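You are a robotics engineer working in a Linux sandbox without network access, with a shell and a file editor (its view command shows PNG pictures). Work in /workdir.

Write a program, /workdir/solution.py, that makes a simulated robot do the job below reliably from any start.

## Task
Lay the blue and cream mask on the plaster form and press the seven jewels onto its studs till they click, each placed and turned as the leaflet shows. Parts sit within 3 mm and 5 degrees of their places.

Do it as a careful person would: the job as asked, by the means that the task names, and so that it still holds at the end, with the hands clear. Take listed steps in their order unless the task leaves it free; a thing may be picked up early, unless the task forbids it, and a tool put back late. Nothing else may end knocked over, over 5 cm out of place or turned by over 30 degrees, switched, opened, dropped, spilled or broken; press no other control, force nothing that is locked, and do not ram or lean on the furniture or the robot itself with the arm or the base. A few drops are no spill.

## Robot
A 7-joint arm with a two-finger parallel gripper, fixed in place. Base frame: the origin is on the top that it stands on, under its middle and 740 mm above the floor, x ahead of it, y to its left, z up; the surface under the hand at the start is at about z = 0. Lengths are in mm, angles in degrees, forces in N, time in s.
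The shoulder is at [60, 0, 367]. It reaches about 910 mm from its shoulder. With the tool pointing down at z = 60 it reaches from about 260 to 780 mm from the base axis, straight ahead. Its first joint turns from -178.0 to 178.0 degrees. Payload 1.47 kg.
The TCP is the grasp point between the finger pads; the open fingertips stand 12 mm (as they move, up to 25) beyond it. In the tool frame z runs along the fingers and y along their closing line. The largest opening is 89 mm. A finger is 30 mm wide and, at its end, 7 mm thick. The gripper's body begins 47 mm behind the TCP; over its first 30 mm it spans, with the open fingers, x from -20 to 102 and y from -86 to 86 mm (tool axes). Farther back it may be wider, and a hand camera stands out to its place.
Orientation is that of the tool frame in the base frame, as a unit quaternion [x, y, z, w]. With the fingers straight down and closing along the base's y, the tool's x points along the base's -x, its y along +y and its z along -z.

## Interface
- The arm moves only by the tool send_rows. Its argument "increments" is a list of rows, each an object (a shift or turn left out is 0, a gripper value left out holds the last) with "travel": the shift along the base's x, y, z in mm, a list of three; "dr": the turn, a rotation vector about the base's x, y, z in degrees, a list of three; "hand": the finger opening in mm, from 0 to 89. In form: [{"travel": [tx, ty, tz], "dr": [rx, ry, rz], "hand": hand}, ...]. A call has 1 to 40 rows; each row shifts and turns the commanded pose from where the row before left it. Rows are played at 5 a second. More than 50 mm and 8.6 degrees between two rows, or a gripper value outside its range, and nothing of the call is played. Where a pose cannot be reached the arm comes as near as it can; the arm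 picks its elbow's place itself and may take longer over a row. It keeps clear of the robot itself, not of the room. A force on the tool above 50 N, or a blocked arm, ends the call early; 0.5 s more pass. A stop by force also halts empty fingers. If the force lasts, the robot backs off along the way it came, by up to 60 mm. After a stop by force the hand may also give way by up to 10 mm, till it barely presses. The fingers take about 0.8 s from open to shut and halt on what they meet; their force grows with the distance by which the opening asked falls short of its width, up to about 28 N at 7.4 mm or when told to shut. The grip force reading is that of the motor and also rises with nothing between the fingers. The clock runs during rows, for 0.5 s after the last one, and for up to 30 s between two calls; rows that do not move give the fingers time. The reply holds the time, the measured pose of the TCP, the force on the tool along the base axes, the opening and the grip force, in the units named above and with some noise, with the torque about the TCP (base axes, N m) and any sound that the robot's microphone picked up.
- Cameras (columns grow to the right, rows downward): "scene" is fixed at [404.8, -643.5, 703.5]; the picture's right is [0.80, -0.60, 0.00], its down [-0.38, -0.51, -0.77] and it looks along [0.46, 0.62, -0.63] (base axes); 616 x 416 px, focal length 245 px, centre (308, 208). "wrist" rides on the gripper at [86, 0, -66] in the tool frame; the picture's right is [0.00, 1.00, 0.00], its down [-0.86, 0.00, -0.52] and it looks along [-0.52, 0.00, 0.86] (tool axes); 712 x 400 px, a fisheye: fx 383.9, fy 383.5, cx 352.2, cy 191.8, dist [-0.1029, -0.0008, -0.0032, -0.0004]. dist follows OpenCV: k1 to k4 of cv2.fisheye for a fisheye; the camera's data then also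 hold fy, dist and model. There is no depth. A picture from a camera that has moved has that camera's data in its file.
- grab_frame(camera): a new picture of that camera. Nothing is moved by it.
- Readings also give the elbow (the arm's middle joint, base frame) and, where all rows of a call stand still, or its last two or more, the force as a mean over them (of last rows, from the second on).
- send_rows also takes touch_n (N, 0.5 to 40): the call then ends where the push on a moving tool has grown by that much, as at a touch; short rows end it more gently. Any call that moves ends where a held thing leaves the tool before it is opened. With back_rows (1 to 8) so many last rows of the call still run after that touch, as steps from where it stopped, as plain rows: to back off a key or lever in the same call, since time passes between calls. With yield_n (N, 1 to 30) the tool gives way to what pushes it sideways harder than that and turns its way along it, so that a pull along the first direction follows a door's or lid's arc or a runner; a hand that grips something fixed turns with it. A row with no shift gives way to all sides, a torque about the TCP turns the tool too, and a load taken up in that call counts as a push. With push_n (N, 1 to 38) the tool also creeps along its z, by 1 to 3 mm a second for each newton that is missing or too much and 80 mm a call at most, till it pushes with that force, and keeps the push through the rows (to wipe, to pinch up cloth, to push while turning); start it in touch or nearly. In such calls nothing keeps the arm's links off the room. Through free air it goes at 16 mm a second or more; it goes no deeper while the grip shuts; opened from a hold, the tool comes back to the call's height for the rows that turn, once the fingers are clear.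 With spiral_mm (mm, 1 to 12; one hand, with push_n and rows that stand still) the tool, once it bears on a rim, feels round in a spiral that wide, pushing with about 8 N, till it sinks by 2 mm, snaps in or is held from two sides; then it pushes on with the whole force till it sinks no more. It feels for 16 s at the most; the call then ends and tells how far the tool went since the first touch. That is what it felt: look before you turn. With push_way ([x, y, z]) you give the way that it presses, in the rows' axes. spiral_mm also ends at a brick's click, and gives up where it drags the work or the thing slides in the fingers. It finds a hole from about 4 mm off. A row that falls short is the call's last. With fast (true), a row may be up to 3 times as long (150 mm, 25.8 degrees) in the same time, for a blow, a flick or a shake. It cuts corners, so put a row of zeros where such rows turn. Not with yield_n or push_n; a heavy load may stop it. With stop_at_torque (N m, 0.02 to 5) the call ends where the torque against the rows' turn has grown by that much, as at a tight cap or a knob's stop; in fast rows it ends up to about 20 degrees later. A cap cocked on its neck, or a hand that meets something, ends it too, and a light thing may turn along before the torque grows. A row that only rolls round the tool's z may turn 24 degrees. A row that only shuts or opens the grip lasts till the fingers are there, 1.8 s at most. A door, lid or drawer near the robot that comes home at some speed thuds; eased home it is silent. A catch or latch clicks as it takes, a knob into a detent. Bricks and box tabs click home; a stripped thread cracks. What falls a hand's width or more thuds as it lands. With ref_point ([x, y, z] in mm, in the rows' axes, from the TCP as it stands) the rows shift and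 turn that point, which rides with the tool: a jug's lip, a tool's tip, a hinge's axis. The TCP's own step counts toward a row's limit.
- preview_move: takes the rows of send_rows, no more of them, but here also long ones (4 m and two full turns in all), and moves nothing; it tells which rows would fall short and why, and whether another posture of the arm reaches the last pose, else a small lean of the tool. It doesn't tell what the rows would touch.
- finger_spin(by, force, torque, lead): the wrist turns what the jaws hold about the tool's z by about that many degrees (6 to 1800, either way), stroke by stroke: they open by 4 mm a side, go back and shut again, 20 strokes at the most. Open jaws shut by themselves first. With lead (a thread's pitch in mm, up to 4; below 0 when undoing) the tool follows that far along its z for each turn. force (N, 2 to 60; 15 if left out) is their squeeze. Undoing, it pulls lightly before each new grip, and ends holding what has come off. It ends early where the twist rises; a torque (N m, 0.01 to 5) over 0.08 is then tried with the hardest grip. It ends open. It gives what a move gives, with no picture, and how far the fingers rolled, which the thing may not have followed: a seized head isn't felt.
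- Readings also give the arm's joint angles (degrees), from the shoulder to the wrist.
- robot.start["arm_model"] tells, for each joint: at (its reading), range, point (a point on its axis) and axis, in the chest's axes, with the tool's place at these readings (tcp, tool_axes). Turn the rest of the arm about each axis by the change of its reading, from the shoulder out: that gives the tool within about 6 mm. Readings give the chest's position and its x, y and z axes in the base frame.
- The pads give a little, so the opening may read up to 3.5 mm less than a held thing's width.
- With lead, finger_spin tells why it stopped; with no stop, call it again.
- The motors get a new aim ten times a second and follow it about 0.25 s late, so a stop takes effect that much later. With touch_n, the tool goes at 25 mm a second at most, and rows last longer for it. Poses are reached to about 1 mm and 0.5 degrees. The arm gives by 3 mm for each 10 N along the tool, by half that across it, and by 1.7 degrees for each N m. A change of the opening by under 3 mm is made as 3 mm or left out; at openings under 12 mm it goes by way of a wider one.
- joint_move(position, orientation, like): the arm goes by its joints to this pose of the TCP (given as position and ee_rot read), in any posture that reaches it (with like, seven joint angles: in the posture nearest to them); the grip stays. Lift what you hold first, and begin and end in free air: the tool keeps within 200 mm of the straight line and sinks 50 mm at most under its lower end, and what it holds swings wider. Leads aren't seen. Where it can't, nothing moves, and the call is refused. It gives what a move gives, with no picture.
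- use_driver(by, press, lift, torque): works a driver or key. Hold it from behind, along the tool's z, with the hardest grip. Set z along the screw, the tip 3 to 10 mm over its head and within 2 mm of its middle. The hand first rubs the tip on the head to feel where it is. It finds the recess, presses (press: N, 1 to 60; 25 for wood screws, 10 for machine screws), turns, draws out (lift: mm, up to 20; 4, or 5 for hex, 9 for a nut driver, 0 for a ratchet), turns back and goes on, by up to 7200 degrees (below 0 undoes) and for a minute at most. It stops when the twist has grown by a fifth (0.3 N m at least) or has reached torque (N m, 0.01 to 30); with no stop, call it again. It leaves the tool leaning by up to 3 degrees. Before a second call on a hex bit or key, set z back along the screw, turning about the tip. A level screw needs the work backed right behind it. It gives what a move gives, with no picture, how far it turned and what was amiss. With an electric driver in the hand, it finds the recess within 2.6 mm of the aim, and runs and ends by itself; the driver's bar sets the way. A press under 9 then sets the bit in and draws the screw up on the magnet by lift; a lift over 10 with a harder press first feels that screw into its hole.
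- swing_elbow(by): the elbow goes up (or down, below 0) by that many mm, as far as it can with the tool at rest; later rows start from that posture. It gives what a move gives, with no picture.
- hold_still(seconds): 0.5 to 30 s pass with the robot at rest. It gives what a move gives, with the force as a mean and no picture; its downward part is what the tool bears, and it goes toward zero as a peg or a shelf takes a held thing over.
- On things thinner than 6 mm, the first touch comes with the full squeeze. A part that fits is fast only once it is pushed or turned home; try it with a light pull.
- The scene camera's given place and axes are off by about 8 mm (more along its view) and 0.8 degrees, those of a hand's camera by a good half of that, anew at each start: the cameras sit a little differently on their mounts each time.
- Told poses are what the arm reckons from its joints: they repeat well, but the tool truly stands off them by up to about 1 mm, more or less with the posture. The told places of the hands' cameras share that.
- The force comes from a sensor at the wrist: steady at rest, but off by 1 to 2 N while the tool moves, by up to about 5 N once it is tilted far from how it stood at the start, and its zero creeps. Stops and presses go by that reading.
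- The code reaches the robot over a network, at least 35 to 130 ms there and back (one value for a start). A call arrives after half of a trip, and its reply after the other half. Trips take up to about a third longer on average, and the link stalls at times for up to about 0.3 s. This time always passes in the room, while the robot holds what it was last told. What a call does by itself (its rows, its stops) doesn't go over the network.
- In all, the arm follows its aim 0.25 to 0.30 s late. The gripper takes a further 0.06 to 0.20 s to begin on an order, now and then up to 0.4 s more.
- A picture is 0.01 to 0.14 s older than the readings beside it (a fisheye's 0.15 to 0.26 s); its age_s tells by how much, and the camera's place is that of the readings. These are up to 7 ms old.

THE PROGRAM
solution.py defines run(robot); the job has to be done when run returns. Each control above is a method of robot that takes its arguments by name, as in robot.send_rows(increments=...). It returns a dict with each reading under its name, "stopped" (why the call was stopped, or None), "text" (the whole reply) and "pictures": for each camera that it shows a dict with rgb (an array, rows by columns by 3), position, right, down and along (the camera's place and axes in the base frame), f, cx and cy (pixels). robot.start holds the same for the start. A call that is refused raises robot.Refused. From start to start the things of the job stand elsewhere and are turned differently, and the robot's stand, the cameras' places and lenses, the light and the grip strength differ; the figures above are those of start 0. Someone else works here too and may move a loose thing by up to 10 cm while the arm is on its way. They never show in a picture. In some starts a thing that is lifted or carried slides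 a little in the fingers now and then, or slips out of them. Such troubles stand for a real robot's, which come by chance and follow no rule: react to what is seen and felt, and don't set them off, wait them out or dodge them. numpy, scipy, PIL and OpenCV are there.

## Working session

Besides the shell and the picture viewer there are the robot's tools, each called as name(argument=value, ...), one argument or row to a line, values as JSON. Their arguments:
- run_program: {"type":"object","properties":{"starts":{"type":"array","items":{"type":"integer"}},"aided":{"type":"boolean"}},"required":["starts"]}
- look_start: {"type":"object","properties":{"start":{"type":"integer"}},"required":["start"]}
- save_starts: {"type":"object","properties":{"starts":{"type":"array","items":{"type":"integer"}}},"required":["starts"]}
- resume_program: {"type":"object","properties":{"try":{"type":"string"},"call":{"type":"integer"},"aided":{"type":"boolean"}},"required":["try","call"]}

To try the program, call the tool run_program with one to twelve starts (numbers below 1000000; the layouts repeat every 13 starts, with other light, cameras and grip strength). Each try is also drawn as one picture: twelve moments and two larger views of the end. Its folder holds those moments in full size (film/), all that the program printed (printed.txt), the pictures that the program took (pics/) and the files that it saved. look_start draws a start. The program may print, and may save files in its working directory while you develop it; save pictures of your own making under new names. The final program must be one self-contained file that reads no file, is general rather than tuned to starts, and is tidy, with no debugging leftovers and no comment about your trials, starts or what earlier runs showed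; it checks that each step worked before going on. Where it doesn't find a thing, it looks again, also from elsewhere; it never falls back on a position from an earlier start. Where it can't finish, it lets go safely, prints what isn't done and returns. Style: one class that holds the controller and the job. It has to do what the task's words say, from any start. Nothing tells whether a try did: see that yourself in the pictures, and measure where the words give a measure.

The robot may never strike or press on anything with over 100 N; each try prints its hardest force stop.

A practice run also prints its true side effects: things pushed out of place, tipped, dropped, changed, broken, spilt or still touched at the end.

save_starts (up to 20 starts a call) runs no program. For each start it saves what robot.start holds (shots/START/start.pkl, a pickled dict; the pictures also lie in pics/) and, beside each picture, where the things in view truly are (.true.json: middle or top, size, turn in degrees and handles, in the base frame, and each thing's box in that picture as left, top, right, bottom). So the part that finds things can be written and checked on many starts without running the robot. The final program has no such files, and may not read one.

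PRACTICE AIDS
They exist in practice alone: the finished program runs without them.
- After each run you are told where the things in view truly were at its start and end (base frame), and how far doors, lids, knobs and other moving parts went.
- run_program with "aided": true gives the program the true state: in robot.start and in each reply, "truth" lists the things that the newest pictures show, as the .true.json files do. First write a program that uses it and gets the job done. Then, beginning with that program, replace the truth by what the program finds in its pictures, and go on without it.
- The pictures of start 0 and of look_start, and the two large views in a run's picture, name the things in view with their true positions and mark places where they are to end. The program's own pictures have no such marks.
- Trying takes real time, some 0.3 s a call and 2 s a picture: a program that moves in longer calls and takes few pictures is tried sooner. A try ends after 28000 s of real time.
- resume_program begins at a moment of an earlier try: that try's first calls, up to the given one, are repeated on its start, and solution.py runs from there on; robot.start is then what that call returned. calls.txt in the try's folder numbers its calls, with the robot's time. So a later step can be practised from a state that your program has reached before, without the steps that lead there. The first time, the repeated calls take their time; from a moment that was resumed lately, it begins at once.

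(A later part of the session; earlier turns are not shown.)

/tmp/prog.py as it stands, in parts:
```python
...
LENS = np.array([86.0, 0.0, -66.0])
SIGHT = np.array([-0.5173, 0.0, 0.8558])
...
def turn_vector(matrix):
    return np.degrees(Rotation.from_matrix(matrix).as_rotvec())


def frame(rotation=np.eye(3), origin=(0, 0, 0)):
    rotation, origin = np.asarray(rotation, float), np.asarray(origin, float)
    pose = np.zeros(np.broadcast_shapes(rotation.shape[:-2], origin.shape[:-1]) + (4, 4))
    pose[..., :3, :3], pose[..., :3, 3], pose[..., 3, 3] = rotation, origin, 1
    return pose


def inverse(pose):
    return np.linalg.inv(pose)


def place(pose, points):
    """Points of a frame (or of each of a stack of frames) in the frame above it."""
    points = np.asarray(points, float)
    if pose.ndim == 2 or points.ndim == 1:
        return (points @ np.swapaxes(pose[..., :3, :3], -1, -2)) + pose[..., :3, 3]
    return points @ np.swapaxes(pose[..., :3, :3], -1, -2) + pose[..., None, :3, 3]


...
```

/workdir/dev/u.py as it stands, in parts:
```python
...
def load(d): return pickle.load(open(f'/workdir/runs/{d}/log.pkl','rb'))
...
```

```bash
cd /workdir && cat > /tmp/a6.py <<'EOF'
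from dev.off import *
L=load('045_start112')
for l in L[:44]:
    p=l['pic']; told=frame(Rotation.from_matrix(np.transpose([p['right'],p['down'],p['along']])).as_matrix(),p['position'])
    nom=l['tool']@frame(np.transpose([Y,np.cross(SIGHT,Y),SIGHT]),LENS)
    print(l['name'][:10].ljust(10),'d base',(told[:3,3]-nom[:3,3]).round(2),'rot',turn_vector(told[:3,:3]@nom[:3,:3].T).round(2),'in tool',place(inverse(l['tool']),told[:3,3]).round(2),np.round(l['joints']).astype(int),p['age_s'])
print(L[5]['pic']['position'],L[5]['pic']['right'])
EOF
dev/py /tmp/a6.py
```

```text
           d base [ 0.4  0.5 -0.8] rot [ 0.06 -0.1   0.01] in tool [ 85.6   0.5 -65.2] [  58  -27  -30  146  -16   59 -142] 0.243
           d base [ 1.11  0.53 -0.83] rot [ 0.02 -0.12 -0.1 ] in tool [ 86.82   0.39 -64.83] [ 29 -62  10 158  13  65 -12] 0.225
           d base [ 0.84  0.47 -0.48] rot [ 0.05 -0.2  -0.02] in tool [ 86.43  -0.54 -65.18] [ -6 -52   0 162   0  39  -1] 0.234
           d base [ 0.8   0.29 -0.7 ] rot [ 0.08 -0.06 -0.05] in tool [ 85.82  -0.57 -65.07] [-22 -25   0 164  -3 -11   3] 0.231
find_form  d base [ 0.91  0.19 -0.69] rot [ 0.11 -0.16  0.08] in tool [ 86.18  -0.69 -65.09] [-26 -10  22 162 -86  12 116] 0.232
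find_form  d base [ 1.14  0.82 -1.06] rot [ 0.06 -0.14 -0.03] in tool [ 87.     1.04 -65.  ] [-13   2  14 145  -7  34 -76] 0.239
find_form  d base [ 0.21  0.19 -0.7 ] rot [-0.03 -0.16  0.01] in tool [ 85.78   0.09 -65.28] [-23  -7  13 156   8  28 140] 0.248
find_form  d base [ 0.81 -0.15 -0.69] rot [ 0.   -0.14 -0.  ] in tool [ 86.1   -0.82 -65.32] [-23   2   9 145   6  34  78] 0.25
find_form  d base [ 0.87  0.44 -0.5 ] rot [ 0.1  -0.16  0.05] in tool [ 85.39  -0.89 -65.79] [-13  19   0 144 -77  31 146] 0.225
find_form  d base [ 1.39  0.69 -0.84] rot [ 0.04 -0.09  0.02] in tool [ 87.59   0.15 -65.27] [-47  18  18 142 -21  24 -42] 0.235
find_form  d base [ 0.59  0.55 -0.86] rot [ 0.09 -0.13  0.05] in tool [ 86.22   0.79 -65.15] [ -66   19   33  146  -39   19 -120] 0.232
find_form  d base [ 0.72  0.77 -0.69] rot [ 0.05 -0.01 -0.01] in tool [ 85.68   1.06 -65.39] [ -40   71   36   56  -20   88 -146] 0.238
find_form  d base [ 1.13  0.56 -0.66] rot [ 0.08 -0.17  0.01] in tool [ 87.28  -0.25 -65.42] [-26  35  12 110 -14  39 -20] 0.221
find_form  d base [ 0.82 -0.26 -1.03] rot [ 0.14 -0.18  0.01] in tool [ 86.51  -0.73 -65.  ] [-14  34  -2 113   7  36  53] 0.241
find_form  d base [ 0.93  0.13 -0.64] rot [ 0.03 -0.06 -0.05] in tool [ 85.68  -0.94 -65.44] [ 16  50 -31 102 -15  26  91] 0.248
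find_form  d base [ 1.25  0.75 -0.77] rot [ 0.01 -0.16  0.06] in tool [ 87.49   0.18 -65.32] [-32  50  14  85 -18  49 -48] 0.235
find_form  d base [ 0.34  0.66 -0.62] rot [ 0.06 -0.11  0.08] in tool [ 86.35   0.67 -65.4 ] [ -46   50   31   92  -37   44 -127] 0.231
find_form  d base [ 1.17  0.46 -0.28] rot [ 0.05 -0.09  0.04] in tool [ 86.9    0.3  -65.13] [-54  68  33  69   0  40 -79] 0.229
find_form  d base [ 0.95  0.81 -0.99] rot [ 0.02 -0.08  0.04] in tool [ 86.18   1.24 -65.02] [ -37   70   27   52  -31   61 -137] 0.224
find_form  d base [ 0.29  0.28 -0.67] rot [ 0.08 -0.12 -0.02] in tool [ 85.65   0.06 -65.3 ] [-21  70 -11  48  16  61 112] 0.251
find_form  d base [ 0.55  0.24 -0.6 ] rot [ 0.08 -0.16  0.06] in tool [ 85.25  -0.3  -65.75] [-11  71 -25  55  -8  65 108] 0.221
find_form  d base [ 1.13  0.4  -0.49] rot [ 0.1  -0.14  0.08] in tool [ 87.11  -0.52 -65.58] [-42  60  10  64 -12  60 -24] 0.245
find_form  d base [ 0.53  0.83 -1.03] rot [ 0.01 -0.11  0.03] in tool [ 86.95   0.43 -65.02] [ -53   57   25   76  -31   52 -103] 0.231
find_form  d base [ 0.87  0.75 -0.55] rot [ 0.07 -0.14 -0.02] in tool [ 86.43   0.8  -65.11] [ -69   67   37   68  -11   73 -125] 0.238
find_form  d base [ 1.22  0.32 -0.96] rot [ 0.04 -0.13  0.1 ] in tool [ 86.86  -0.97 -65.08] [-40  41   4 100  -4  43   3] 0.238
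find_form  d base [ 0.38 -0.22 -0.86] rot [ 0.02 -0.2  -0.  ] in tool [ 86.01  -0.44 -65.14] [-28  39 -10 104  17  39  77] 0.248
find_form  d base [ 1.07  0.46 -0.57] rot [-0.   -0.14 -0.05] in tool [ 86.54  -0.64 -65.01] [-13  50   1 101 -18  -2  16] 0.231
find_form  d base [ 0.66 -0.23 -0.94] rot [ 0.13 -0.17  0.05] in tool [ 85.82  -0.65 -65.04] [ -5  66 -13  54  18  59 111] 0.235
find_form  d base [ 0.48  0.6  -0.89] rot [ 0.06 -0.1   0.02] in tool [ 86.08   0.76 -65.11] [ -24   67   29   58  -33   58 -135] 0.247
find_mask  d base [ 0.79  0.3  -0.57] rot [ 0.11 -0.07  0.01] in tool [ 85.27   0.67 -65.78] [ -71   15   75  151    5   50 -145] 0.233
find_mask  d base [ 1.17  0.85 -1.02] rot [ 0.02 -0.11  0.14] in tool [ 87.5   -0.21 -65.08] [-34 -29  72 164  47  40 -33] 0.228
find_mask  d base [ 0.88  0.79 -0.91] rot [ 0.07 -0.2  -0.03] in tool [ 86.89   0.85 -65.14] [ 36 -16  -3 170  -9  28 -46] 0.233
carry_mask d base [ 1.32  0.12 -1.06] rot [ 0.05 -0.2  -0.01] in tool [ 87.28  -0.89 -65.34] [ 20   9 -13 156  30  33  16] 0.238
carry_mask d base [ 0.53  1.08 -0.98] rot [ 0.09 -0.13  0.05] in tool [ 86.97   0.99 -65.3 ] [ 24  12 -21 154 -69  14 -50] 0.244
find_mask  d base [ 0.75  0.52 -0.72] rot [ 0.08 -0.12 -0.  ] in tool [ 85.78   0.89 -65.29] [ -17   20   -6  124   26   62 -154] 0.241
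find_mask  d base [ 1.29  0.49 -0.94] rot [ 0.06 -0.04 -0.05] in tool [ 87.28  -0.64 -65.13] [ 12   7 -18 141   4  36  -2] 0.251
find_mask  d base [ 0.82  0.19 -0.8 ] rot [-0.03 -0.19  0.01] in tool [ 85.77  -0.79 -65.18] [ 12   2 -24 149  10  30  77] 0.251
find_mask  d base [ 1.31  0.43 -0.94] rot [ 0.12 -0.12  0.01] in tool [ 87.06  -0.87 -65.06] [-21  75 -11  40  11  65  -7] 0.231
find_mask  d base [ 1.29  0.23 -0.76] rot [ 0.02 -0.13  0.03] in tool [ 87.12  -0.67 -65.24] [-22  83 -10  31  11  66  -7] 0.236
find_mask  d base [ 0.56  0.21 -1.01] rot [ 0.09 -0.19  0.03] in tool [ 85.55  -0.4  -64.99] [ 32  12 -37 152  23  20  93] 0.228
find_mask  d base [ 1.11  0.22 -0.8 ] rot [ 0.08 -0.1   0.04] in tool [ 86.9   -0.69 -65.2 ] [-12  35 -14 120  17  28 -12] 0.244
find_mask  d base [ 0.71  0.02 -0.41] rot [ 0.11 -0.2   0.05] in tool [ 86.02  -0.66 -65.51] [102  13 -91 156 -46  24 120] 0.223
find_mask  d base [ 1.22  0.62 -0.95] rot [ 0.05 -0.14  0.06] in tool [ 87.29   0.6  -65.13] [ 48   7 -50 145   4  33 -58] 0.254
find_mask  d base [ 0.2   0.3  -0.66] rot [ 0.19 -0.17  0.02] in tool [ 86.06   0.36 -65.34] [  42   -5  -47  156  -14   25 -137] 0.244
[458.   88.9 226.9] [ 0.99 -0.11  0.  ]
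```

```bash
cd /workdir && ls && wc -l src/*.py && cat src/p0_head.py src/p1*.py src/p2*.py
```

```text
dev
pics
runs
shots
solution.py
src
src_018
src_023
src_030
src_044
start0
   458 src/p0_head.py
    17 src/p1_init.py
   246 src/p2_arm.py
   159 src/p3_camera.py
   224 src/p4_survey.py
   198 src/p5_jewels.py
   171 src/p6_mask.py
   389 src/p7_set.py
  1862 total
"""Lay the mask on the plaster form and press the seven jewels onto its studs.

Lengths are in mm, angles in degrees, forces in N. Poses are 4x4 matrices in the
base frame. The form's and the mask's frames have x along the arch, y toward the
brow and their origin under the middle. A jewel's frame has its origin in the
mouth of its socket and z toward the stone.
"""
import re
from collections import namedtuple
from contextlib import suppress
from itertools import accumulate, chain, islice, repeat
from types import SimpleNamespace

import cv2
import numpy as np
from scipy import ndimage
from scipy.interpolate import CubicSpline
from scipy.optimize import least_squares, minimize
from scipy.spatial.transform import Rotation

X, Y, Z = np.eye(3)

# The robot.
SHOULDER = np.array([60.0, 0.0, 0.0])
LENS = np.array([86.0, 0.0, -66.0])
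SIGHT = np.array([-0.5173, 0.0, 0.8558])
STAND_PLATE = ((-135, -130, 62), (138, 208, 101))
STAND_POSTS = ((60, 0, 68, 420), (0, 0, 115, 65), (-115, 168, 36, 1200))
WIDE_OPEN, FINGER = 89.0, 7.0
OVERLOOK, HOVER, PACE = 470.0, 40.0, 35.0

# The board, the leaflet, the form and the mask.
BOARD_HALF = np.array([400.0, 130.0])
BOARD_TOP = 9.0
LEAFLET_HALF, LEAFLET_TOP, LEAFLET_LEAN = 210.0, 265.0, 27.0
ARCH_RADIUS = 150.0
FORM_HALF = np.array([95.0, 53.0])
FORM_TOP = 46.0
FORM_EYE, EYE_HALF, EYE_SLANT, EYE_HEIGHT, NOSE_HEIGHT = np.array([39.0, -6.3]), (21.0, 10.0), 10.0, 8.0, 9.5
MASK_HALF, MASK_TOP, MASK_END = (95.0, 47.0), 35.4, 92.3
MASK_SEAT = np.array([0.0, 1.6, 13.7])
CHEEK, CHEEK_FREE = (52.0, -7.0), 80.3
BOSS_RADIUS, STUD_RADIUS, STUD_HEIGHT = 6.3, 2.0, 4.7
BOSSES = np.array([[0, 23, 36.3], [39, 18, 33.35], [-39, 18, 33.35], [77, 15, 20.5],
                   [-77, 15, 20.5], [54, -32, 30.0], [-54, -32, 30.0]])
# Right-hand edges of the gold lines: x, y, the side the gold is on, the colour beside it.
MASK_LINES = (
    ((2, 8, 15, 24, 40, 60, 76, 90), (41.5, 36.4, 32.4, 29.9, 28.8, 29.8, 32.6, 37.9), 1, "blue"),
    ((3, 10, 20, 32, 50, 70, 90), (-0.3, 4.7, 8.1, 9.5, 8.1, 3.4, -3.0), -1, "blue"),
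    ((20, 30, 40, 52, 64, 75, 84, 90), (-34.4, -38.1, -42.6, -44.5, -41.6, -32.9, -20.9, -15.3), -1, "cream"),
    ((17, 24, 33, 43, 53, 61), (-7.4, -0.6, 3.8, 5.1, 3.2, -1.0), -1, "cream"),
    ((18, 26, 35, 45, 53, 61), (-15.7, -19.7, -21.2, -19.9, -16.1, -8.8), 1, "cream"))

# The jewels: rings (share of the outline, height) of the gold cup and of the stone.
CUP_RINGS = ((1.0, 0.0), (1.0, 7.8), (0.92, 8.1))
STONE_RINGS = ((0.92, 8.1), (0.83, 10.6), (0.66, 12.6), (0.45, 14.0))
JEWEL_HEIGHT, JEWEL_MIDDLE = 14.0, np.array([0.0, 0.0, 6.0])
CUP_MIDDLE, RIM_HEIGHT, RIM_INSET, FRINGE = 4.0, 8.0, 0.45, 0.4
UPRIGHT, ROUGH = 12.0, 8.0
JEWEL_PLAY, STUD_PLAY = 12.0, 5.0
SWING, TIPS_OFF, OVERHANG = (-63.0, 38.0), 74.0, 2.8
# The track of a fingertip that tips a jewel over: the way ahead, and the share of its height.
TOPPLING = np.array([[-4, 0.58], [0, 0.58], [8.5, 0.89], [18, 0.91]])
# The pushes that slip a jewel over its stud and that click it home, and how proud it stands in between.
SEATING, CLICKING, PROUD = (5, 10), (10, 19, 28, 38), 1.2
TOLERANCE = (3.0, 5.0)
SAME_AFTER = {"red": 360, "green": 180, "purple": 0, "orange": 90}
# The leaflet's steps: which jewel goes on which boss, with its axes along the mask's.
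LEAFLET = (("red", 0), ("green", 1), ("green", 2), ("purple", 3), ("purple", 4),
           ("orange", 5), ("orange", 6))

# How a thing is held: the opening before, its width, the opening asked, the readings that mean it is held.
Hold = namedtuple("Hold", "wide width shut least most")
CHEEK_HOLD, STUD_HOLD = Hold(WIDE_OPEN, 77.5, 73.5, 74.5, 81.0), Hold(16.0, 4.0, 0.0, 2.5, 14.0)

# How firmly a fit holds on to its guess: pixels for each mm of shift and degree of turn.
LOOSE = np.full(6, 0.01)
LEVEL = np.array([0.01, 0.01, 1.0, 1.0, 1.0, 0.01])
MOUNT_FIRM = np.array([0.1, 0.1, 0.05, 0.8, 0.8, 0.8])

# Each colour is a run of tints (log red/green, log blue/green), with the plaster as white.
BOARD_TINT = np.array([-0.11, 0.0, 0.03])
TINTS = {"board": ((-0.12, 0.04), (-0.1, -0.02)), "pale": ((0.0, 0.0), (0.02, -0.05)),
         "wood": ((0.08, -0.15), (0.2, -0.36)), "blue": ((-0.18, 0.32), (-0.7, 0.75)),
         "gold": ((0.16, -0.62), (0.3, -1.3)), "orange": ((0.44, -0.6), (0.52, -2.0)),
         "red": ((0.55, 0.0), (2.0, 1.0)), "green": ((-0.4, -0.3), (-2.0, -0.5)),
         "purple": ((0.24, 0.36), (1.0, 1.5))}


def first(results):
    """The first of the results that is not None."""
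    return next((result for result in results if result is not None), None)


def unit(v):
    v = np.asarray(v, float)
    return v / (np.linalg.norm(v, axis=-1, keepdims=True) + 1e-12)


def turn(axis, degrees):
    """Rotation matrix, or a stack of them, about an axis."""
    return Rotation.from_rotvec(unit(axis) * np.radians(degrees)[..., None]).as_matrix()


def turn_vector(matrix):
    return np.degrees(Rotation.from_matrix(matrix).as_rotvec())


def frame(rotation=np.eye(3), origin=(0, 0, 0)):
    rotation, origin = np.asarray(rotation, float), np.asarray(origin, float)
    pose = np.zeros(np.broadcast_shapes(rotation.shape[:-2], origin.shape[:-1]) + (4, 4))
    pose[..., :3, :3], pose[..., :3, 3], pose[..., 3, 3] = rotation, origin, 1
    return pose


def inverse(pose):
    return np.linalg.inv(pose)


def place(pose, points):
    """Points of a frame (or of each of a stack of frames) in the frame above it."""
    points = np.asarray(points, float)
    if pose.ndim == 2 or points.ndim == 1:
        return (points @ np.swapaxes(pose[..., :3, :3], -1, -2)) + pose[..., :3, 3]
    return points @ np.swapaxes(pose[..., :3, :3], -1, -2) + pose[..., None, :3, 3]


def shifted(pose, shift):
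    return frame(pose[..., :3, :3], pose[..., :3, 3] + shift)


def nudged(pose, step, pivot=(0, 0, 0)):
    """The pose after a shift and a turn (six numbers, base axes) about its point pivot."""
    step = np.asarray(step, float)
    rotation = Rotation.from_rotvec(np.radians(step[..., 3:])).as_matrix() @ pose[:3, :3]
    return frame(rotation, place(pose, pivot) + step[..., :3] - rotation @ np.asarray(pivot, float))


def levelled(pose, height):
    """The pose set level at a height."""
    return frame(turn(Z, azimuth(pose[:3, 0])), [*pose[:2, 3], height])


def gap_between(a, b):
    """Distance and angle between two poses."""
    return (np.linalg.norm(a[:3, 3] - b[:3, 3]),
            np.linalg.norm(turn_vector(a[:3, :3] @ b[:3, :3].T)))


def azimuth(v):
    return np.degrees(np.arctan2(v[..., 1], v[..., 0]))


def tilt_of(pose):
    return np.degrees(np.arccos(np.clip(pose[..., 2, 2], -1, 1)))


def wrapped(degrees, period=360):
    return (degrees + period / 2) % period - period / 2


def hand_turn(heading, dip=0.0):
    """Fingers down with the camera toward heading; dip lowers the camera's side."""
    heading, dip = np.broadcast_arrays(np.asarray(heading, float), np.asarray(dip, float))
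    return turn(Z, heading) @ np.diag([1.0, -1.0, -1.0]) @ turn(Y, -dip)


def lattice(*axes):
    return np.stack(np.meshgrid(*axes, indexing="ij"), -1).reshape(-1, len(axes)).astype(float)


def box_distance(points, low, high):
    beyond = np.maximum(np.subtract(low, points), points - np.asarray(high))
    return np.linalg.norm(np.maximum(beyond, 0), axis=-1) + np.minimum(beyond.max(-1), 0)


def arch(x):
    return np.sqrt(ARCH_RADIUS ** 2 - np.minimum(np.square(x), 1e4)) - ARCH_RADIUS


def nose(x, y):
    return np.interp(y, (-36, 3), (NOSE_HEIGHT, 0)) * np.interp(np.abs(x), (3, 16), (1, 0))


def form_distance(points):
    """Distance from points of the form's frame to the form and its eyes."""
    x, y, z = np.abs(points[..., 0]), points[..., 1], points[..., 2]
    above = z - FORM_TOP - arch(x) - nose(x, y)
    u, v = np.moveaxis((np.stack([x, y], -1) - FORM_EYE) @ turn(Z, EYE_SLANT)[:2, :2], -1, 0)
    eyes = (np.abs(v) - EYE_HALF[1] * (1 - (u / EYE_HALF[0]) ** 2)) / np.hypot(1, u / EYE_HALF[0])
    block = np.max([x - FORM_HALF[0], np.abs(y) - FORM_HALF[1], above], 0)
    return np.minimum(block, np.maximum(eyes, above - EYE_HEIGHT))


def mask_distance(points, jewels):
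    """Distance from points of the mask's frame to the mask, its bosses and its jewels."""
    x, y, z = np.abs(points[..., 0]), points[..., 1], points[..., 2]
    parts = [np.max([x - MASK_HALF[0], np.abs(y) - MASK_HALF[1], z - MASK_TOP - arch(x) - nose(x, y)], 0)]
    for boss in BOSSES[BOSSES[:, 0] >= 0]:
        aside, above = np.hypot(x - boss[0], y - boss[1]), z - boss[2]
        parts += [np.maximum(aside - BOSS_RADIUS, above), np.maximum(aside - STUD_RADIUS, above - STUD_HEIGHT)]
    return np.min(parts + [jewel_distance(points - BOSSES[boss], kind) - 0.5 for boss, kind in jewels.items()], 0)


def jewel_distance(points, kind):
    """Distance from points of a jewel's frame to the prism round it."""
    ways = turn(Z, np.arange(0, 360, 22.5))[:, :2, 0].T
    aside = (points[..., :2] @ ways - (outline(kind) @ ways).max(0)).max(-1)
    return np.maximum(aside, np.abs(points[..., 2] - JEWEL_HEIGHT / 2) - JEWEL_HEIGHT / 2)


def fingertip(opening):
    """How far the fingertips stand beyond the TCP; they swing on 55 mm links."""
    return np.sqrt(55 ** 2 - (opening / 2 - 9) ** 2) - 30


def hand_shape(opening):
    """Points on the hand in the tool frame, and the room each of them needs."""
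    half, tip, spread = opening / 2, fingertip(opening), 0.37 * (opening - 30)
    pads = lattice(np.linspace(-15, 15, 7), (half, half + FINGER), tip - np.array([0, 5, 10, 18, 28]))
    ribs = lattice((-9, 0, 9), (half + 11,), tip - np.array([16, 26]))
    links = np.vstack([lattice((-15, 15), (y,), (z,)) for y, z in np.linspace(
        (half + 18, tip - 38), (62 + spread, -50 - spread), 4)])
    body = np.vstack([lattice((back, 0, front), np.linspace(-side, side, 5), (z,)) for z, back, front, side in (
        (-47, -22, 30, 50), (-80, -28, 33, 50), (-115, -33, 36, 48), (-155, -38, 38, 55),
        (-200, -38, 38, 38), (-250, -42, 42, 42))])
    fittings = np.vstack([lattice((-55,), (-17, 17), (-76, -98, -120)),
                          lattice((70, 86, 102), (-16, 16), (-58, -80, -100))])
    fingers = np.vstack([pads, ribs, links])
    room = np.r_[np.zeros(len(pads)), np.ones(len(ribs)), np.full(len(links), 3.0)]
    return (np.vstack([fingers, fingers * [1, -1, 1], body, fittings]),
            np.r_[room, room, np.full(len(body) + len(fittings), 6.0)])


def finer(ring, spacing):
    """A closed line with points put in between its corners."""
    return np.vstack([np.linspace(a, b, int(np.linalg.norm(b - a) / spacing + 0.5) or 1, endpoint=False)
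                      for a, b in zip(ring, np.roll(ring, -1, 0))])


def outward(ring):
    """The normals of an anticlockwise closed line."""
    return unit(np.roll(ring, -1, 0) - np.roll(ring, 1, 0))[:, ::-1] * [1, -1]


def outline(kind):
    """A jewel's outline from above, anticlockwise."""
    if kind == "orange":
        corner = np.array([[8, 5.5], [5.5, 8]])
        return np.vstack([corner, corner[::-1] * [-1, 1], -corner, corner[::-1] * [1, -1]])
    if kind == "green":
        along = np.linspace(1, -1, 15)[:-1]
        side = np.c_[14 * along, 8.5 * (1 - along ** 2)]
        return np.vstack([side, -side])
    if kind == "red":
        start = np.arccos(10.5 / 19.5)
        angles = np.pi / 2 + np.linspace(start, 2 * np.pi - start, 19)
        return np.vstack([[0, 19.5], 10.5 * np.c_[np.cos(angles), np.sin(angles)]]) - [0, 1.4]
    angles = np.radians(np.arange(0, 360, 15))
    return 9.5 * np.c_[np.cos(angles), np.sin(angles)]


def pinched(corners, lines, sharpness):
    """For jaws that close on a body along each of the lines: its width, and where each jaw meets it."""
    along = corners @ lines.T
    weights = np.exp(sharpness * np.array([along - along.max(0), along.min(0) - along]))
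    near, far = (weight.T @ corners / weight.sum(0)[:, None] for weight in weights)
    return np.ptp(along, axis=0), near, far


def pinches(kind):
    """For hand headings round a jewel: the width held, the middle of the contacts and their skew."""
    headings = np.arange(0, 360, 7.5)
    widths, near, far = pinched(outline(kind), turn(Z, headings)[:, :2, 1], 4)
    return headings, widths, (near + far) / 2, np.abs(wrapped(azimuth(near - far) - headings - 90))


def pinch_poses(rotations, contacts, widths, aside, depth):
    """Tool poses whose pads meet the contacts that far aside of their middle and behind their tips."""
    on_pad = np.c_[aside, 0 * aside, fingertip(widths) - depth]
    return frame(rotations, contacts - np.einsum("nij,nj->ni", rotations, on_pad))


def cheek_grasps():
    """Grasps across the mask's cheeks in its own frame, the squarest first."""
    pitch, side, heading = lattice((0, -10, 10, -20, 20, -30, 30), (-1, 1), (0, 180)).T
    dip = np.degrees(np.arcsin(CHEEK[0] / ARCH_RADIUS)) * side * np.cos(np.radians(heading)) + pitch
    contacts = np.c_[side * CHEEK[0], 0 * side + CHEEK[1], 0 * side + MASK_TOP + arch(CHEEK[0])]
    return pinch_poses(hand_turn(heading, dip), contacts, 0 * side + CHEEK_HOLD.width, 0 * side, 7.0)


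def stud_grasps(bosses):
    """Grasps, in the mask's frame, of the studs of those of the bosses that stand free enough."""
    boss, heading = lattice([boss for boss in bosses if abs(BOSSES[boss, 0]) < 60], np.arange(0, 360, 30)).T
    return frame(hand_turn(heading), BOSSES[boss.astype(int)] + (1.0 + fingertip(STUD_HOLD.width)) * Z)


def jewel_hold(width, doubt, play=JEWEL_PLAY):
    return Hold(width + play, width, 0.0, width - doubt, width + doubt)


def jewel_corners(kind):
    edge = outline(kind)
    return np.vstack([np.c_[edge * share, np.full(len(edge), z)] for share, z in CUP_RINGS + STONE_RINGS[1:]])


def jewel_skin(kind, spacing):
    """Patches of a jewel, less its blurred fringe: their middles, their areas as vectors, and which are stone."""
    edge = finer(outline(kind), spacing)
    edge -= FRINGE * outward(edge)
    profile = np.array([(0.3, 0.0), *CUP_RINGS, *STONE_RINGS[1:], (0.0, JEWEL_HEIGHT)])
    profile[:, 1] = np.clip(profile[:, 1], FRINGE, JEWEL_HEIGHT - FRINGE)
    rings = np.vstack([np.linspace(a, b, int(np.hypot(*(b - a) * [9, 1]) / spacing) + 1, endpoint=False)
                       for a, b in zip(profile, profile[1:])] + [profile[-1]])
    net = np.array([np.c_[edge * share, np.full(len(edge), z)] for share, z in rings])
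    onward = np.roll(net, -1, 1)
    middles = ((net + onward)[1:] + (net + onward)[:-1]).reshape(-1, 3) / 4
    areas = np.cross(onward[1:] - net[:-1], net[1:] - onward[:-1]).reshape(-1, 3) / 2
    return middles, areas, (middles[:, 2] > CUP_RINGS[-1][1]).astype(int)


def stands(jewel):
    """Whether a measured jewel stands upright on the board or the table."""
< truncated lines 346-475 >
...15.0)) @ X
    for boss in BOSSES:
        far = spokes[spokes @ unit((boss - eye) * [1, 1, 0]) > 0.1]
        runs.append((boss + BOSS_RADIUS * far, np.cross(Z, far), "blue" if boss[1] > 0 else "cream"))
    return (np.vstack([run[0] for run in runs]), np.vstack([run[1] for run in runs]),
            np.vstack([np.tile(beside[run[2]], (len(run[0]), 1)) for run in runs]))


class MaskJeweller:
    """Finds the parts with the hand camera, lays the mask and sets the jewels."""

    def __init__(self, robot):
        self.robot = robot
        model, chest = robot.start["arm_model"], np.array(robot.start["chest position"], float)
        self.arm = SimpleNamespace(
            zero=np.array(model["at"], float), ranges=np.array(model["range"]),
            points=np.array(model["point"]) + chest, axes=unit(model["axis"]),
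            tool=frame(np.transpose(model["tool_axes"]), np.array(model["tcp"]) + chest))
        self.board = self.leaflet = self.form = self.mask = self.load = None
        self.loose, self.set, self.misfits, self.laid, self.misses = [], {}, {}, False, 0
        self.mount, self.calibrated, self.white, self.overview = np.eye(4), False, None, []
        self.chart, self.clicked = colour_chart(), False
        self.note(robot.start)

    # ------------------------------------------------------------------ the arm's geometry

    def chain(self, joints):
        """Tool poses, joint points and joint axes for a stack of joint angles."""
        model = self.arm
        rotation, shift = np.tile(np.eye(3), (len(joints), 1, 1)), np.zeros((len(joints), 3))
        points, axes = [], []
        for angle, point, axis in zip((joints - model.zero).T, model.points, model.axes):
            points.append(rotation @ point + shift)
            axes.append(rotation @ axis)
            rotation = rotation @ turn(axis, angle)
            shift = points[-1] - rotation @ point
        return frame(rotation, shift) @ model.tool, np.stack(points, 1), np.stack(axes, 1)

    def correction(self, joints, poses, rest):
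        """The least joint steps toward the poses, beside the steps in rest; and how far off the tool is."""
        tool, points, axes = self.chain(joints)
        miss = np.c_[(poses[:, :3, 3] - tool[:, :3, 3]) / 300,
                     np.radians(turn_vector(poses[:, :3, :3] @ np.swapaxes(tool[:, :3, :3], 1, 2)))]
        slopes = np.concatenate([np.cross(axes, tool[:, None, :3, 3] - points) / 300, axes], 2)
        wanted = miss - np.einsum("nji,nj->ni", slopes, np.radians(rest))
        normal = np.swapaxes(slopes, 1, 2) @ slopes + 1e-3 * np.eye(6)
        step = rest + np.degrees(slopes @ np.linalg.solve(normal, wanted[..., None]))[..., 0]
        return step * np.minimum(1, 20 / (np.abs(step).max(1, keepdims=True) + 1e-9)), np.linalg.norm(miss, axis=1)

    def sweep(self, poses):
        """The joint angles that the arm, moving as little as it can, goes through along tool poses."""
        track = [self.joints[None]]
        for pose in poses:
            joints = track[-1]
            for _ in range(3):
                joints = joints + self.correction(joints, pose[None], 0 * joints)[0]
            track.append(joints)
        return np.vstack(track)

    def postures(self, poses):
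        """Elbow-up joint angles for a stack of tool poses, and which of them can be taken."""
        joints = np.tile([0.0, 20, 0, 110, 0, 50, 0], (len(poses), 1))
        joints[:, 0] = azimuth(poses[:, :3, 3] - 250 * poses[:, :3, 2] - SHOULDER)
        across = np.einsum("nij,ni->nj", self.chain(joints)[0][:, :3, :3], poses[:, :3, 0])
        joints[:, 6] = azimuth(across)
        for count in range(28):
            step, miss = self.correction(joints, poses, -joints * [0, 0, 0.4, 0, 0.15, 0, 0] * (count < 20))
            joints += step
            joints[:, :6] = np.clip(joints[:, :6], [-170, -100, -90, 22, -150, -80], [170, 110, 90, 176, 150, 150])
        joints[:, 6] = wrapped(joints[:, 6])
        return joints, (miss < 2e-3) & (np.abs(joints[:, 6]) < 163)

    # ------------------------------------------------------------------ room to move

    def distance(self, points, ignore=()):
        """Distance from points to the table and the known things on it."""
        reach = np.minimum(points[..., 2], box_distance(points, *STAND_PLATE) - 4)
        for x, y, radius, top in STAND_POSTS:
            aside = np.hypot(points[..., 0] - x, points[..., 1] - y) - radius
            reach = np.minimum(reach, np.maximum(aside, points[..., 2] - top))
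        if self.board is not None:
            local = place(inverse(self.board), points)
            reach = np.minimum(reach, box_distance(local, (*-BOARD_HALF, -50), (*BOARD_HALF, BOARD_TOP)))
        if self.leaflet is None:
            reach = np.minimum(reach, points[..., 2] - LEAFLET_TOP)
        else:
            x, y, z = np.moveaxis(place(inverse(self.leaflet.pose), points), -1, 0)
            lean = np.radians(LEAFLET_LEAN)
            front = z * np.sin(lean) - y * np.cos(lean)
            reach = np.minimum(reach, np.max([front, np.abs(x) - self.leaflet.half, z - LEAFLET_TOP - 10], 0) - 5)
        if self.form is not None:
            reach = np.minimum(reach, form_distance(place(inverse(self.form), points)))
        if self.mask is not None and "mask" not in ignore:
            reach = np.minimum(reach, mask_distance(place(inverse(self.mask), points), self.set))
        for jewel in self.loose:
            near = np.abs(points - jewel.pose[:3, 3]).max(-1) < 110
            if near.any() and not any(jewel is other for other in ignore):
                local = place(inverse(jewel.pose), points[near])
                reach[near] = np.minimum(reach[near], jewel_distance(local, jewel.kind or "red") - jewel.doubt)
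        return reach

    def off_board(self, points):
        """How far points lie outside the board's edge."""
        return np.max(np.abs(place(inverse(self.board), points)[..., :2]) - BOARD_HALF, -1)

    def height_over_floor(self, points, room=0.0):
        """How far each set of points can sink till one has just its room over the board or the table."""
        return (points[..., 2] - room - BOARD_TOP * (self.off_board(points) < room)).min(-1)

    def clearance(self, poses, opening, ignore=()):
        """Least spare room of the hand at each pose."""
        points, room = hand_shape(opening)
        return (self.distance(place(poses, points), ignore) - room).min(-1)

    def arm_clearance(self, joints):
        """Least spare room of the forearm and the wrist in each posture."""
        _, pivots, axes = self.chain(joints)
        forearm = pivots[:, None, 5] - axes[:, None, 4] * np.array([0, 70, 140, 210, 280])[:, None]
        return self.distance(np.hstack([forearm, forearm[:, :3] + 55 * axes[:, None, 5]])).min(-1) - 58

    def workable(self, poses, opening, spare, ignore=()):
        """Which of the poses the arm can take with that much spare room."""
        joints, fine = self.postures(poses)
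        return fine & (self.clearance(poses, opening, ignore) >= spare) & (self.arm_clearance(joints) >= 15)

    def room_to_reach(self, grasps, openings, spare, ignore=()):
        """Spare room of the hand on its way in to each grasp; -inf where there is too little or no reach."""
        room = np.full(len(grasps), np.inf)
        for back, opening in [(0, opening) for opening in openings] + [(back, max(openings)) for back in (12, 25)]:
            left = room >= spare
            room[left] = np.minimum(room[left], self.clearance(grasps[left] @ frame(origin=-back * Z), opening, ignore))
        for back in (-3, HOVER):
            left = np.flatnonzero(room >= spare)
            if len(left):
                poses = grasps[left] @ frame(origin=-back * Z)
                room[left[~self.workable(poses, max(openings), spare + min(back, 4) - 1, ignore)]] = -np.inf
        return np.where(room >= spare, room, -np.inf)

    # ------------------------------------------------------------------ moving

    def note(self, reply):
        self.reply = reply
        self.tool = frame(Rotation.from_quat(reply["ee_rot"]).as_matrix(), reply["position"])
        self.joints = np.array(reply["joint angles"], float)
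        self.opening = reply["gripper_width"]
        for sound in re.findall("snap|click|pop", str(reply.get("heard"))):
            self.clicked = sound != "pop"
        return reply

    def steps_through(self, poses, stride, swing=8.0):
        """Shifts and turns, none longer than a stride and a swing, from where the tool stands through the poses."""
        steps, last = [], self.tool
        for pose in poses:
            step = np.r_[pose[:3, 3] - last[:3, 3], turn_vector(pose[:3, :3] @ last[:3, :3].T)]
            count = int(np.ceil(max(np.linalg.norm(step[:3]) / stride, np.linalg.norm(step[3:]) / swing, 1e-9)))
            steps += [step / count] * count
            last = pose
        return steps

    def rows_through(self, poses, stride, swing=8.0):
        return [{"travel": step[:3].tolist(), "dr": step[3:].tolist()}
                for step in self.steps_through(poses, stride, swing)]

    def play(self, rows, **options):
        """Send rows; false if they were stopped."""
        for start in range(0, len(rows), 40):
            if self.note(self.robot.send_rows(increments=rows[start:start + 40], **options))["stopped"]:
                return False
        return True

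    def glide(self, pose, stride=20.0, **options):
        """Go straight to a pose; false if the move was stopped."""
        return self.play(self.rows_through([pose], stride), **options)

    def settle_at(self, pose):
        """Take out what is left of the way to a pose close by."""
        for _ in range(3):
            off, askew = gap_between(self.tool, pose)
            if off < 0.25 and askew < 0.25:
                break
            self.glide(pose, 5.0)

    def grip(self, opening):
        self.note(self.robot.send_rows(increments=[{"hand": float(opening)}]))
        self.note(self.robot.hold_still(seconds=0.5))

    def spread(self, opening):
        """Set the empty fingers to an opening, rising first till they have room for that."""
        if abs(opening - self.opening) < 2:
            return
        poses = shifted(self.tool, np.outer(np.arange(0, 101, 10), Z))
        room = np.min([self.clearance(poses, width) for width in np.linspace(self.opening, opening, 9)], 0)
        rise = np.argmax(np.minimum(room, 8))
        if room[rise] > 2 and (rise == 0 or self.glide(poses[rise], 10.0)):
            self.grip(opening)

    def route(self, goal, onward):
        """Tool poses along a way to the goal that is free for the hand, its load and the arm, or None."""
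        ends = np.array([self.tool, goal])
        outward = (ends[:, :3, 3] - SHOULDER) * [1, 1, 0]
        span = np.linalg.norm(outward, axis=1)
        for height, least in lattice((0, 110, 160, 220, 290, 350), (0, 370)[:1 + (span.min() < 350)]):
            wanted = np.maximum(np.clip(span, 300, 520) if height > 200 else span, least)
            rise = np.maximum(height - ends[:, 2, 3], 0)
            raised = shifted(ends, rise[:, None] * Z + unit(outward) * (wanted - span)[:, None])
            (start, end), fine = self.postures(raised)
            if not fine[1]:
                continue
            if not fine[0]:
                start = self.joints
            probe = self.chain(np.linspace(start, end, 21))[0]
            steps = np.array([gap_between(a, b) for a, b in zip(probe, probe[1:])]).max(0) * 20
            path = self.chain(np.linspace(start, end, 2 + int(max(steps[0] / PACE, steps[1] / 7.8))))[0]
            ramps = [shifted(end, np.linspace(0, 1, 9)[:, None] * (top - end)[:3, 3]) for end, top in zip(ends, raised)]
            at_ends, way = self.room_with_load(ends), [raised[0], *path[1:-1], raised[1], goal]
            if (all(self.room_with_load(ramp).min() >= min(here - 0.5, 4) for ramp, here in zip(ramps, at_ends))
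                    and self.room_with_load(path).min() >= min(at_ends.min() - 0.5 if height == 0 else 12, 12)
                    and self.arm_follows(way + [shifted(goal, onward)])):
                return way
        return None

    def room_with_load(self, poses):
        spare = self.clearance(poses, self.opening)
        if self.load is not None:
            spare = np.minimum(spare, self.distance(place(poses, self.load)).min(-1))
        return spare

    def arm_follows(self, way):
        """Whether the arm, from its present posture, stays within its ranges and clear of things."""
        joints = self.sweep(list(accumulate(self.steps_through(way, PACE + 2, 8.4), nudged, initial=self.tool)))
        room = self.arm_clearance(joints)
        return (room.min() >= min(room[0] - 1, 8) and gap_between(self.chain(joints[-1:])[0][0], way[-1])[0] < 2
                and np.all((joints > self.arm.ranges[:, 0] + 1) & (joints < self.arm.ranges[:, 1] - 1)))

    def travel(self, goals, onward=0 * Z, astray=130):
        """Go to the first of the goals that has a free way, with that shift after it; gives it, or None."""
        goals = np.reshape(goals, (-1, 4, 4))
        for again in (False, True):
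            if again or self.elbow_astray() > astray:
                self.straighten()
            way = first(self.route(goal, onward) for goal in goals[:None if again else 2])
            if way:
                if not self.play(self.rows_through(way, PACE + 2, 8.4)):
                    return None
                off, askew = gap_between(self.tool, way[-1])
                if off < 4 and askew < 2:
                    return way[-1]
        return None

    def elbow_astray(self):
        """How far the elbow stands from where the elbow-up posture would have it."""
        elbows = self.chain(np.array([self.joints, self.postures(self.tool[None])[0][0]]))[1][:, 3]
        return np.linalg.norm(elbows[0] - elbows[1])

    def straighten(self):
        """Bring the arm into its elbow-up posture, well above the table."""
        here = self.tool[:3, 3]
        outward = (here - SHOULDER) * [1, 1, 0]
        spot = SHOULDER + unit(outward) * np.clip(np.linalg.norm(outward), 330, 430) + max(here[2], 300) * Z
        self.play(self.rows_through([shifted(self.tool, max(200 - here[2], 0) * Z),
                                     frame(self.tool[:3, :3], spot)], PACE))
        side = np.clip(wrapped(azimuth(self.tool[:3, 0]) - azimuth(outward)), -120, 120)
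        for rise, share in lattice((0, 80), (1, 0.5, 0, -0.5, -1)):
            pose = frame(hand_turn(azimuth(outward) + share * side), spot + rise * Z)
            with suppress(self.robot.Refused):
                self.note(self.robot.joint_move(
                    position=pose[:3, 3].tolist(), orientation=Rotation.from_matrix(pose[:3, :3]).as_quat().tolist(),
                    like=self.postures(pose[None])[0][0].tolist()))
                return
```

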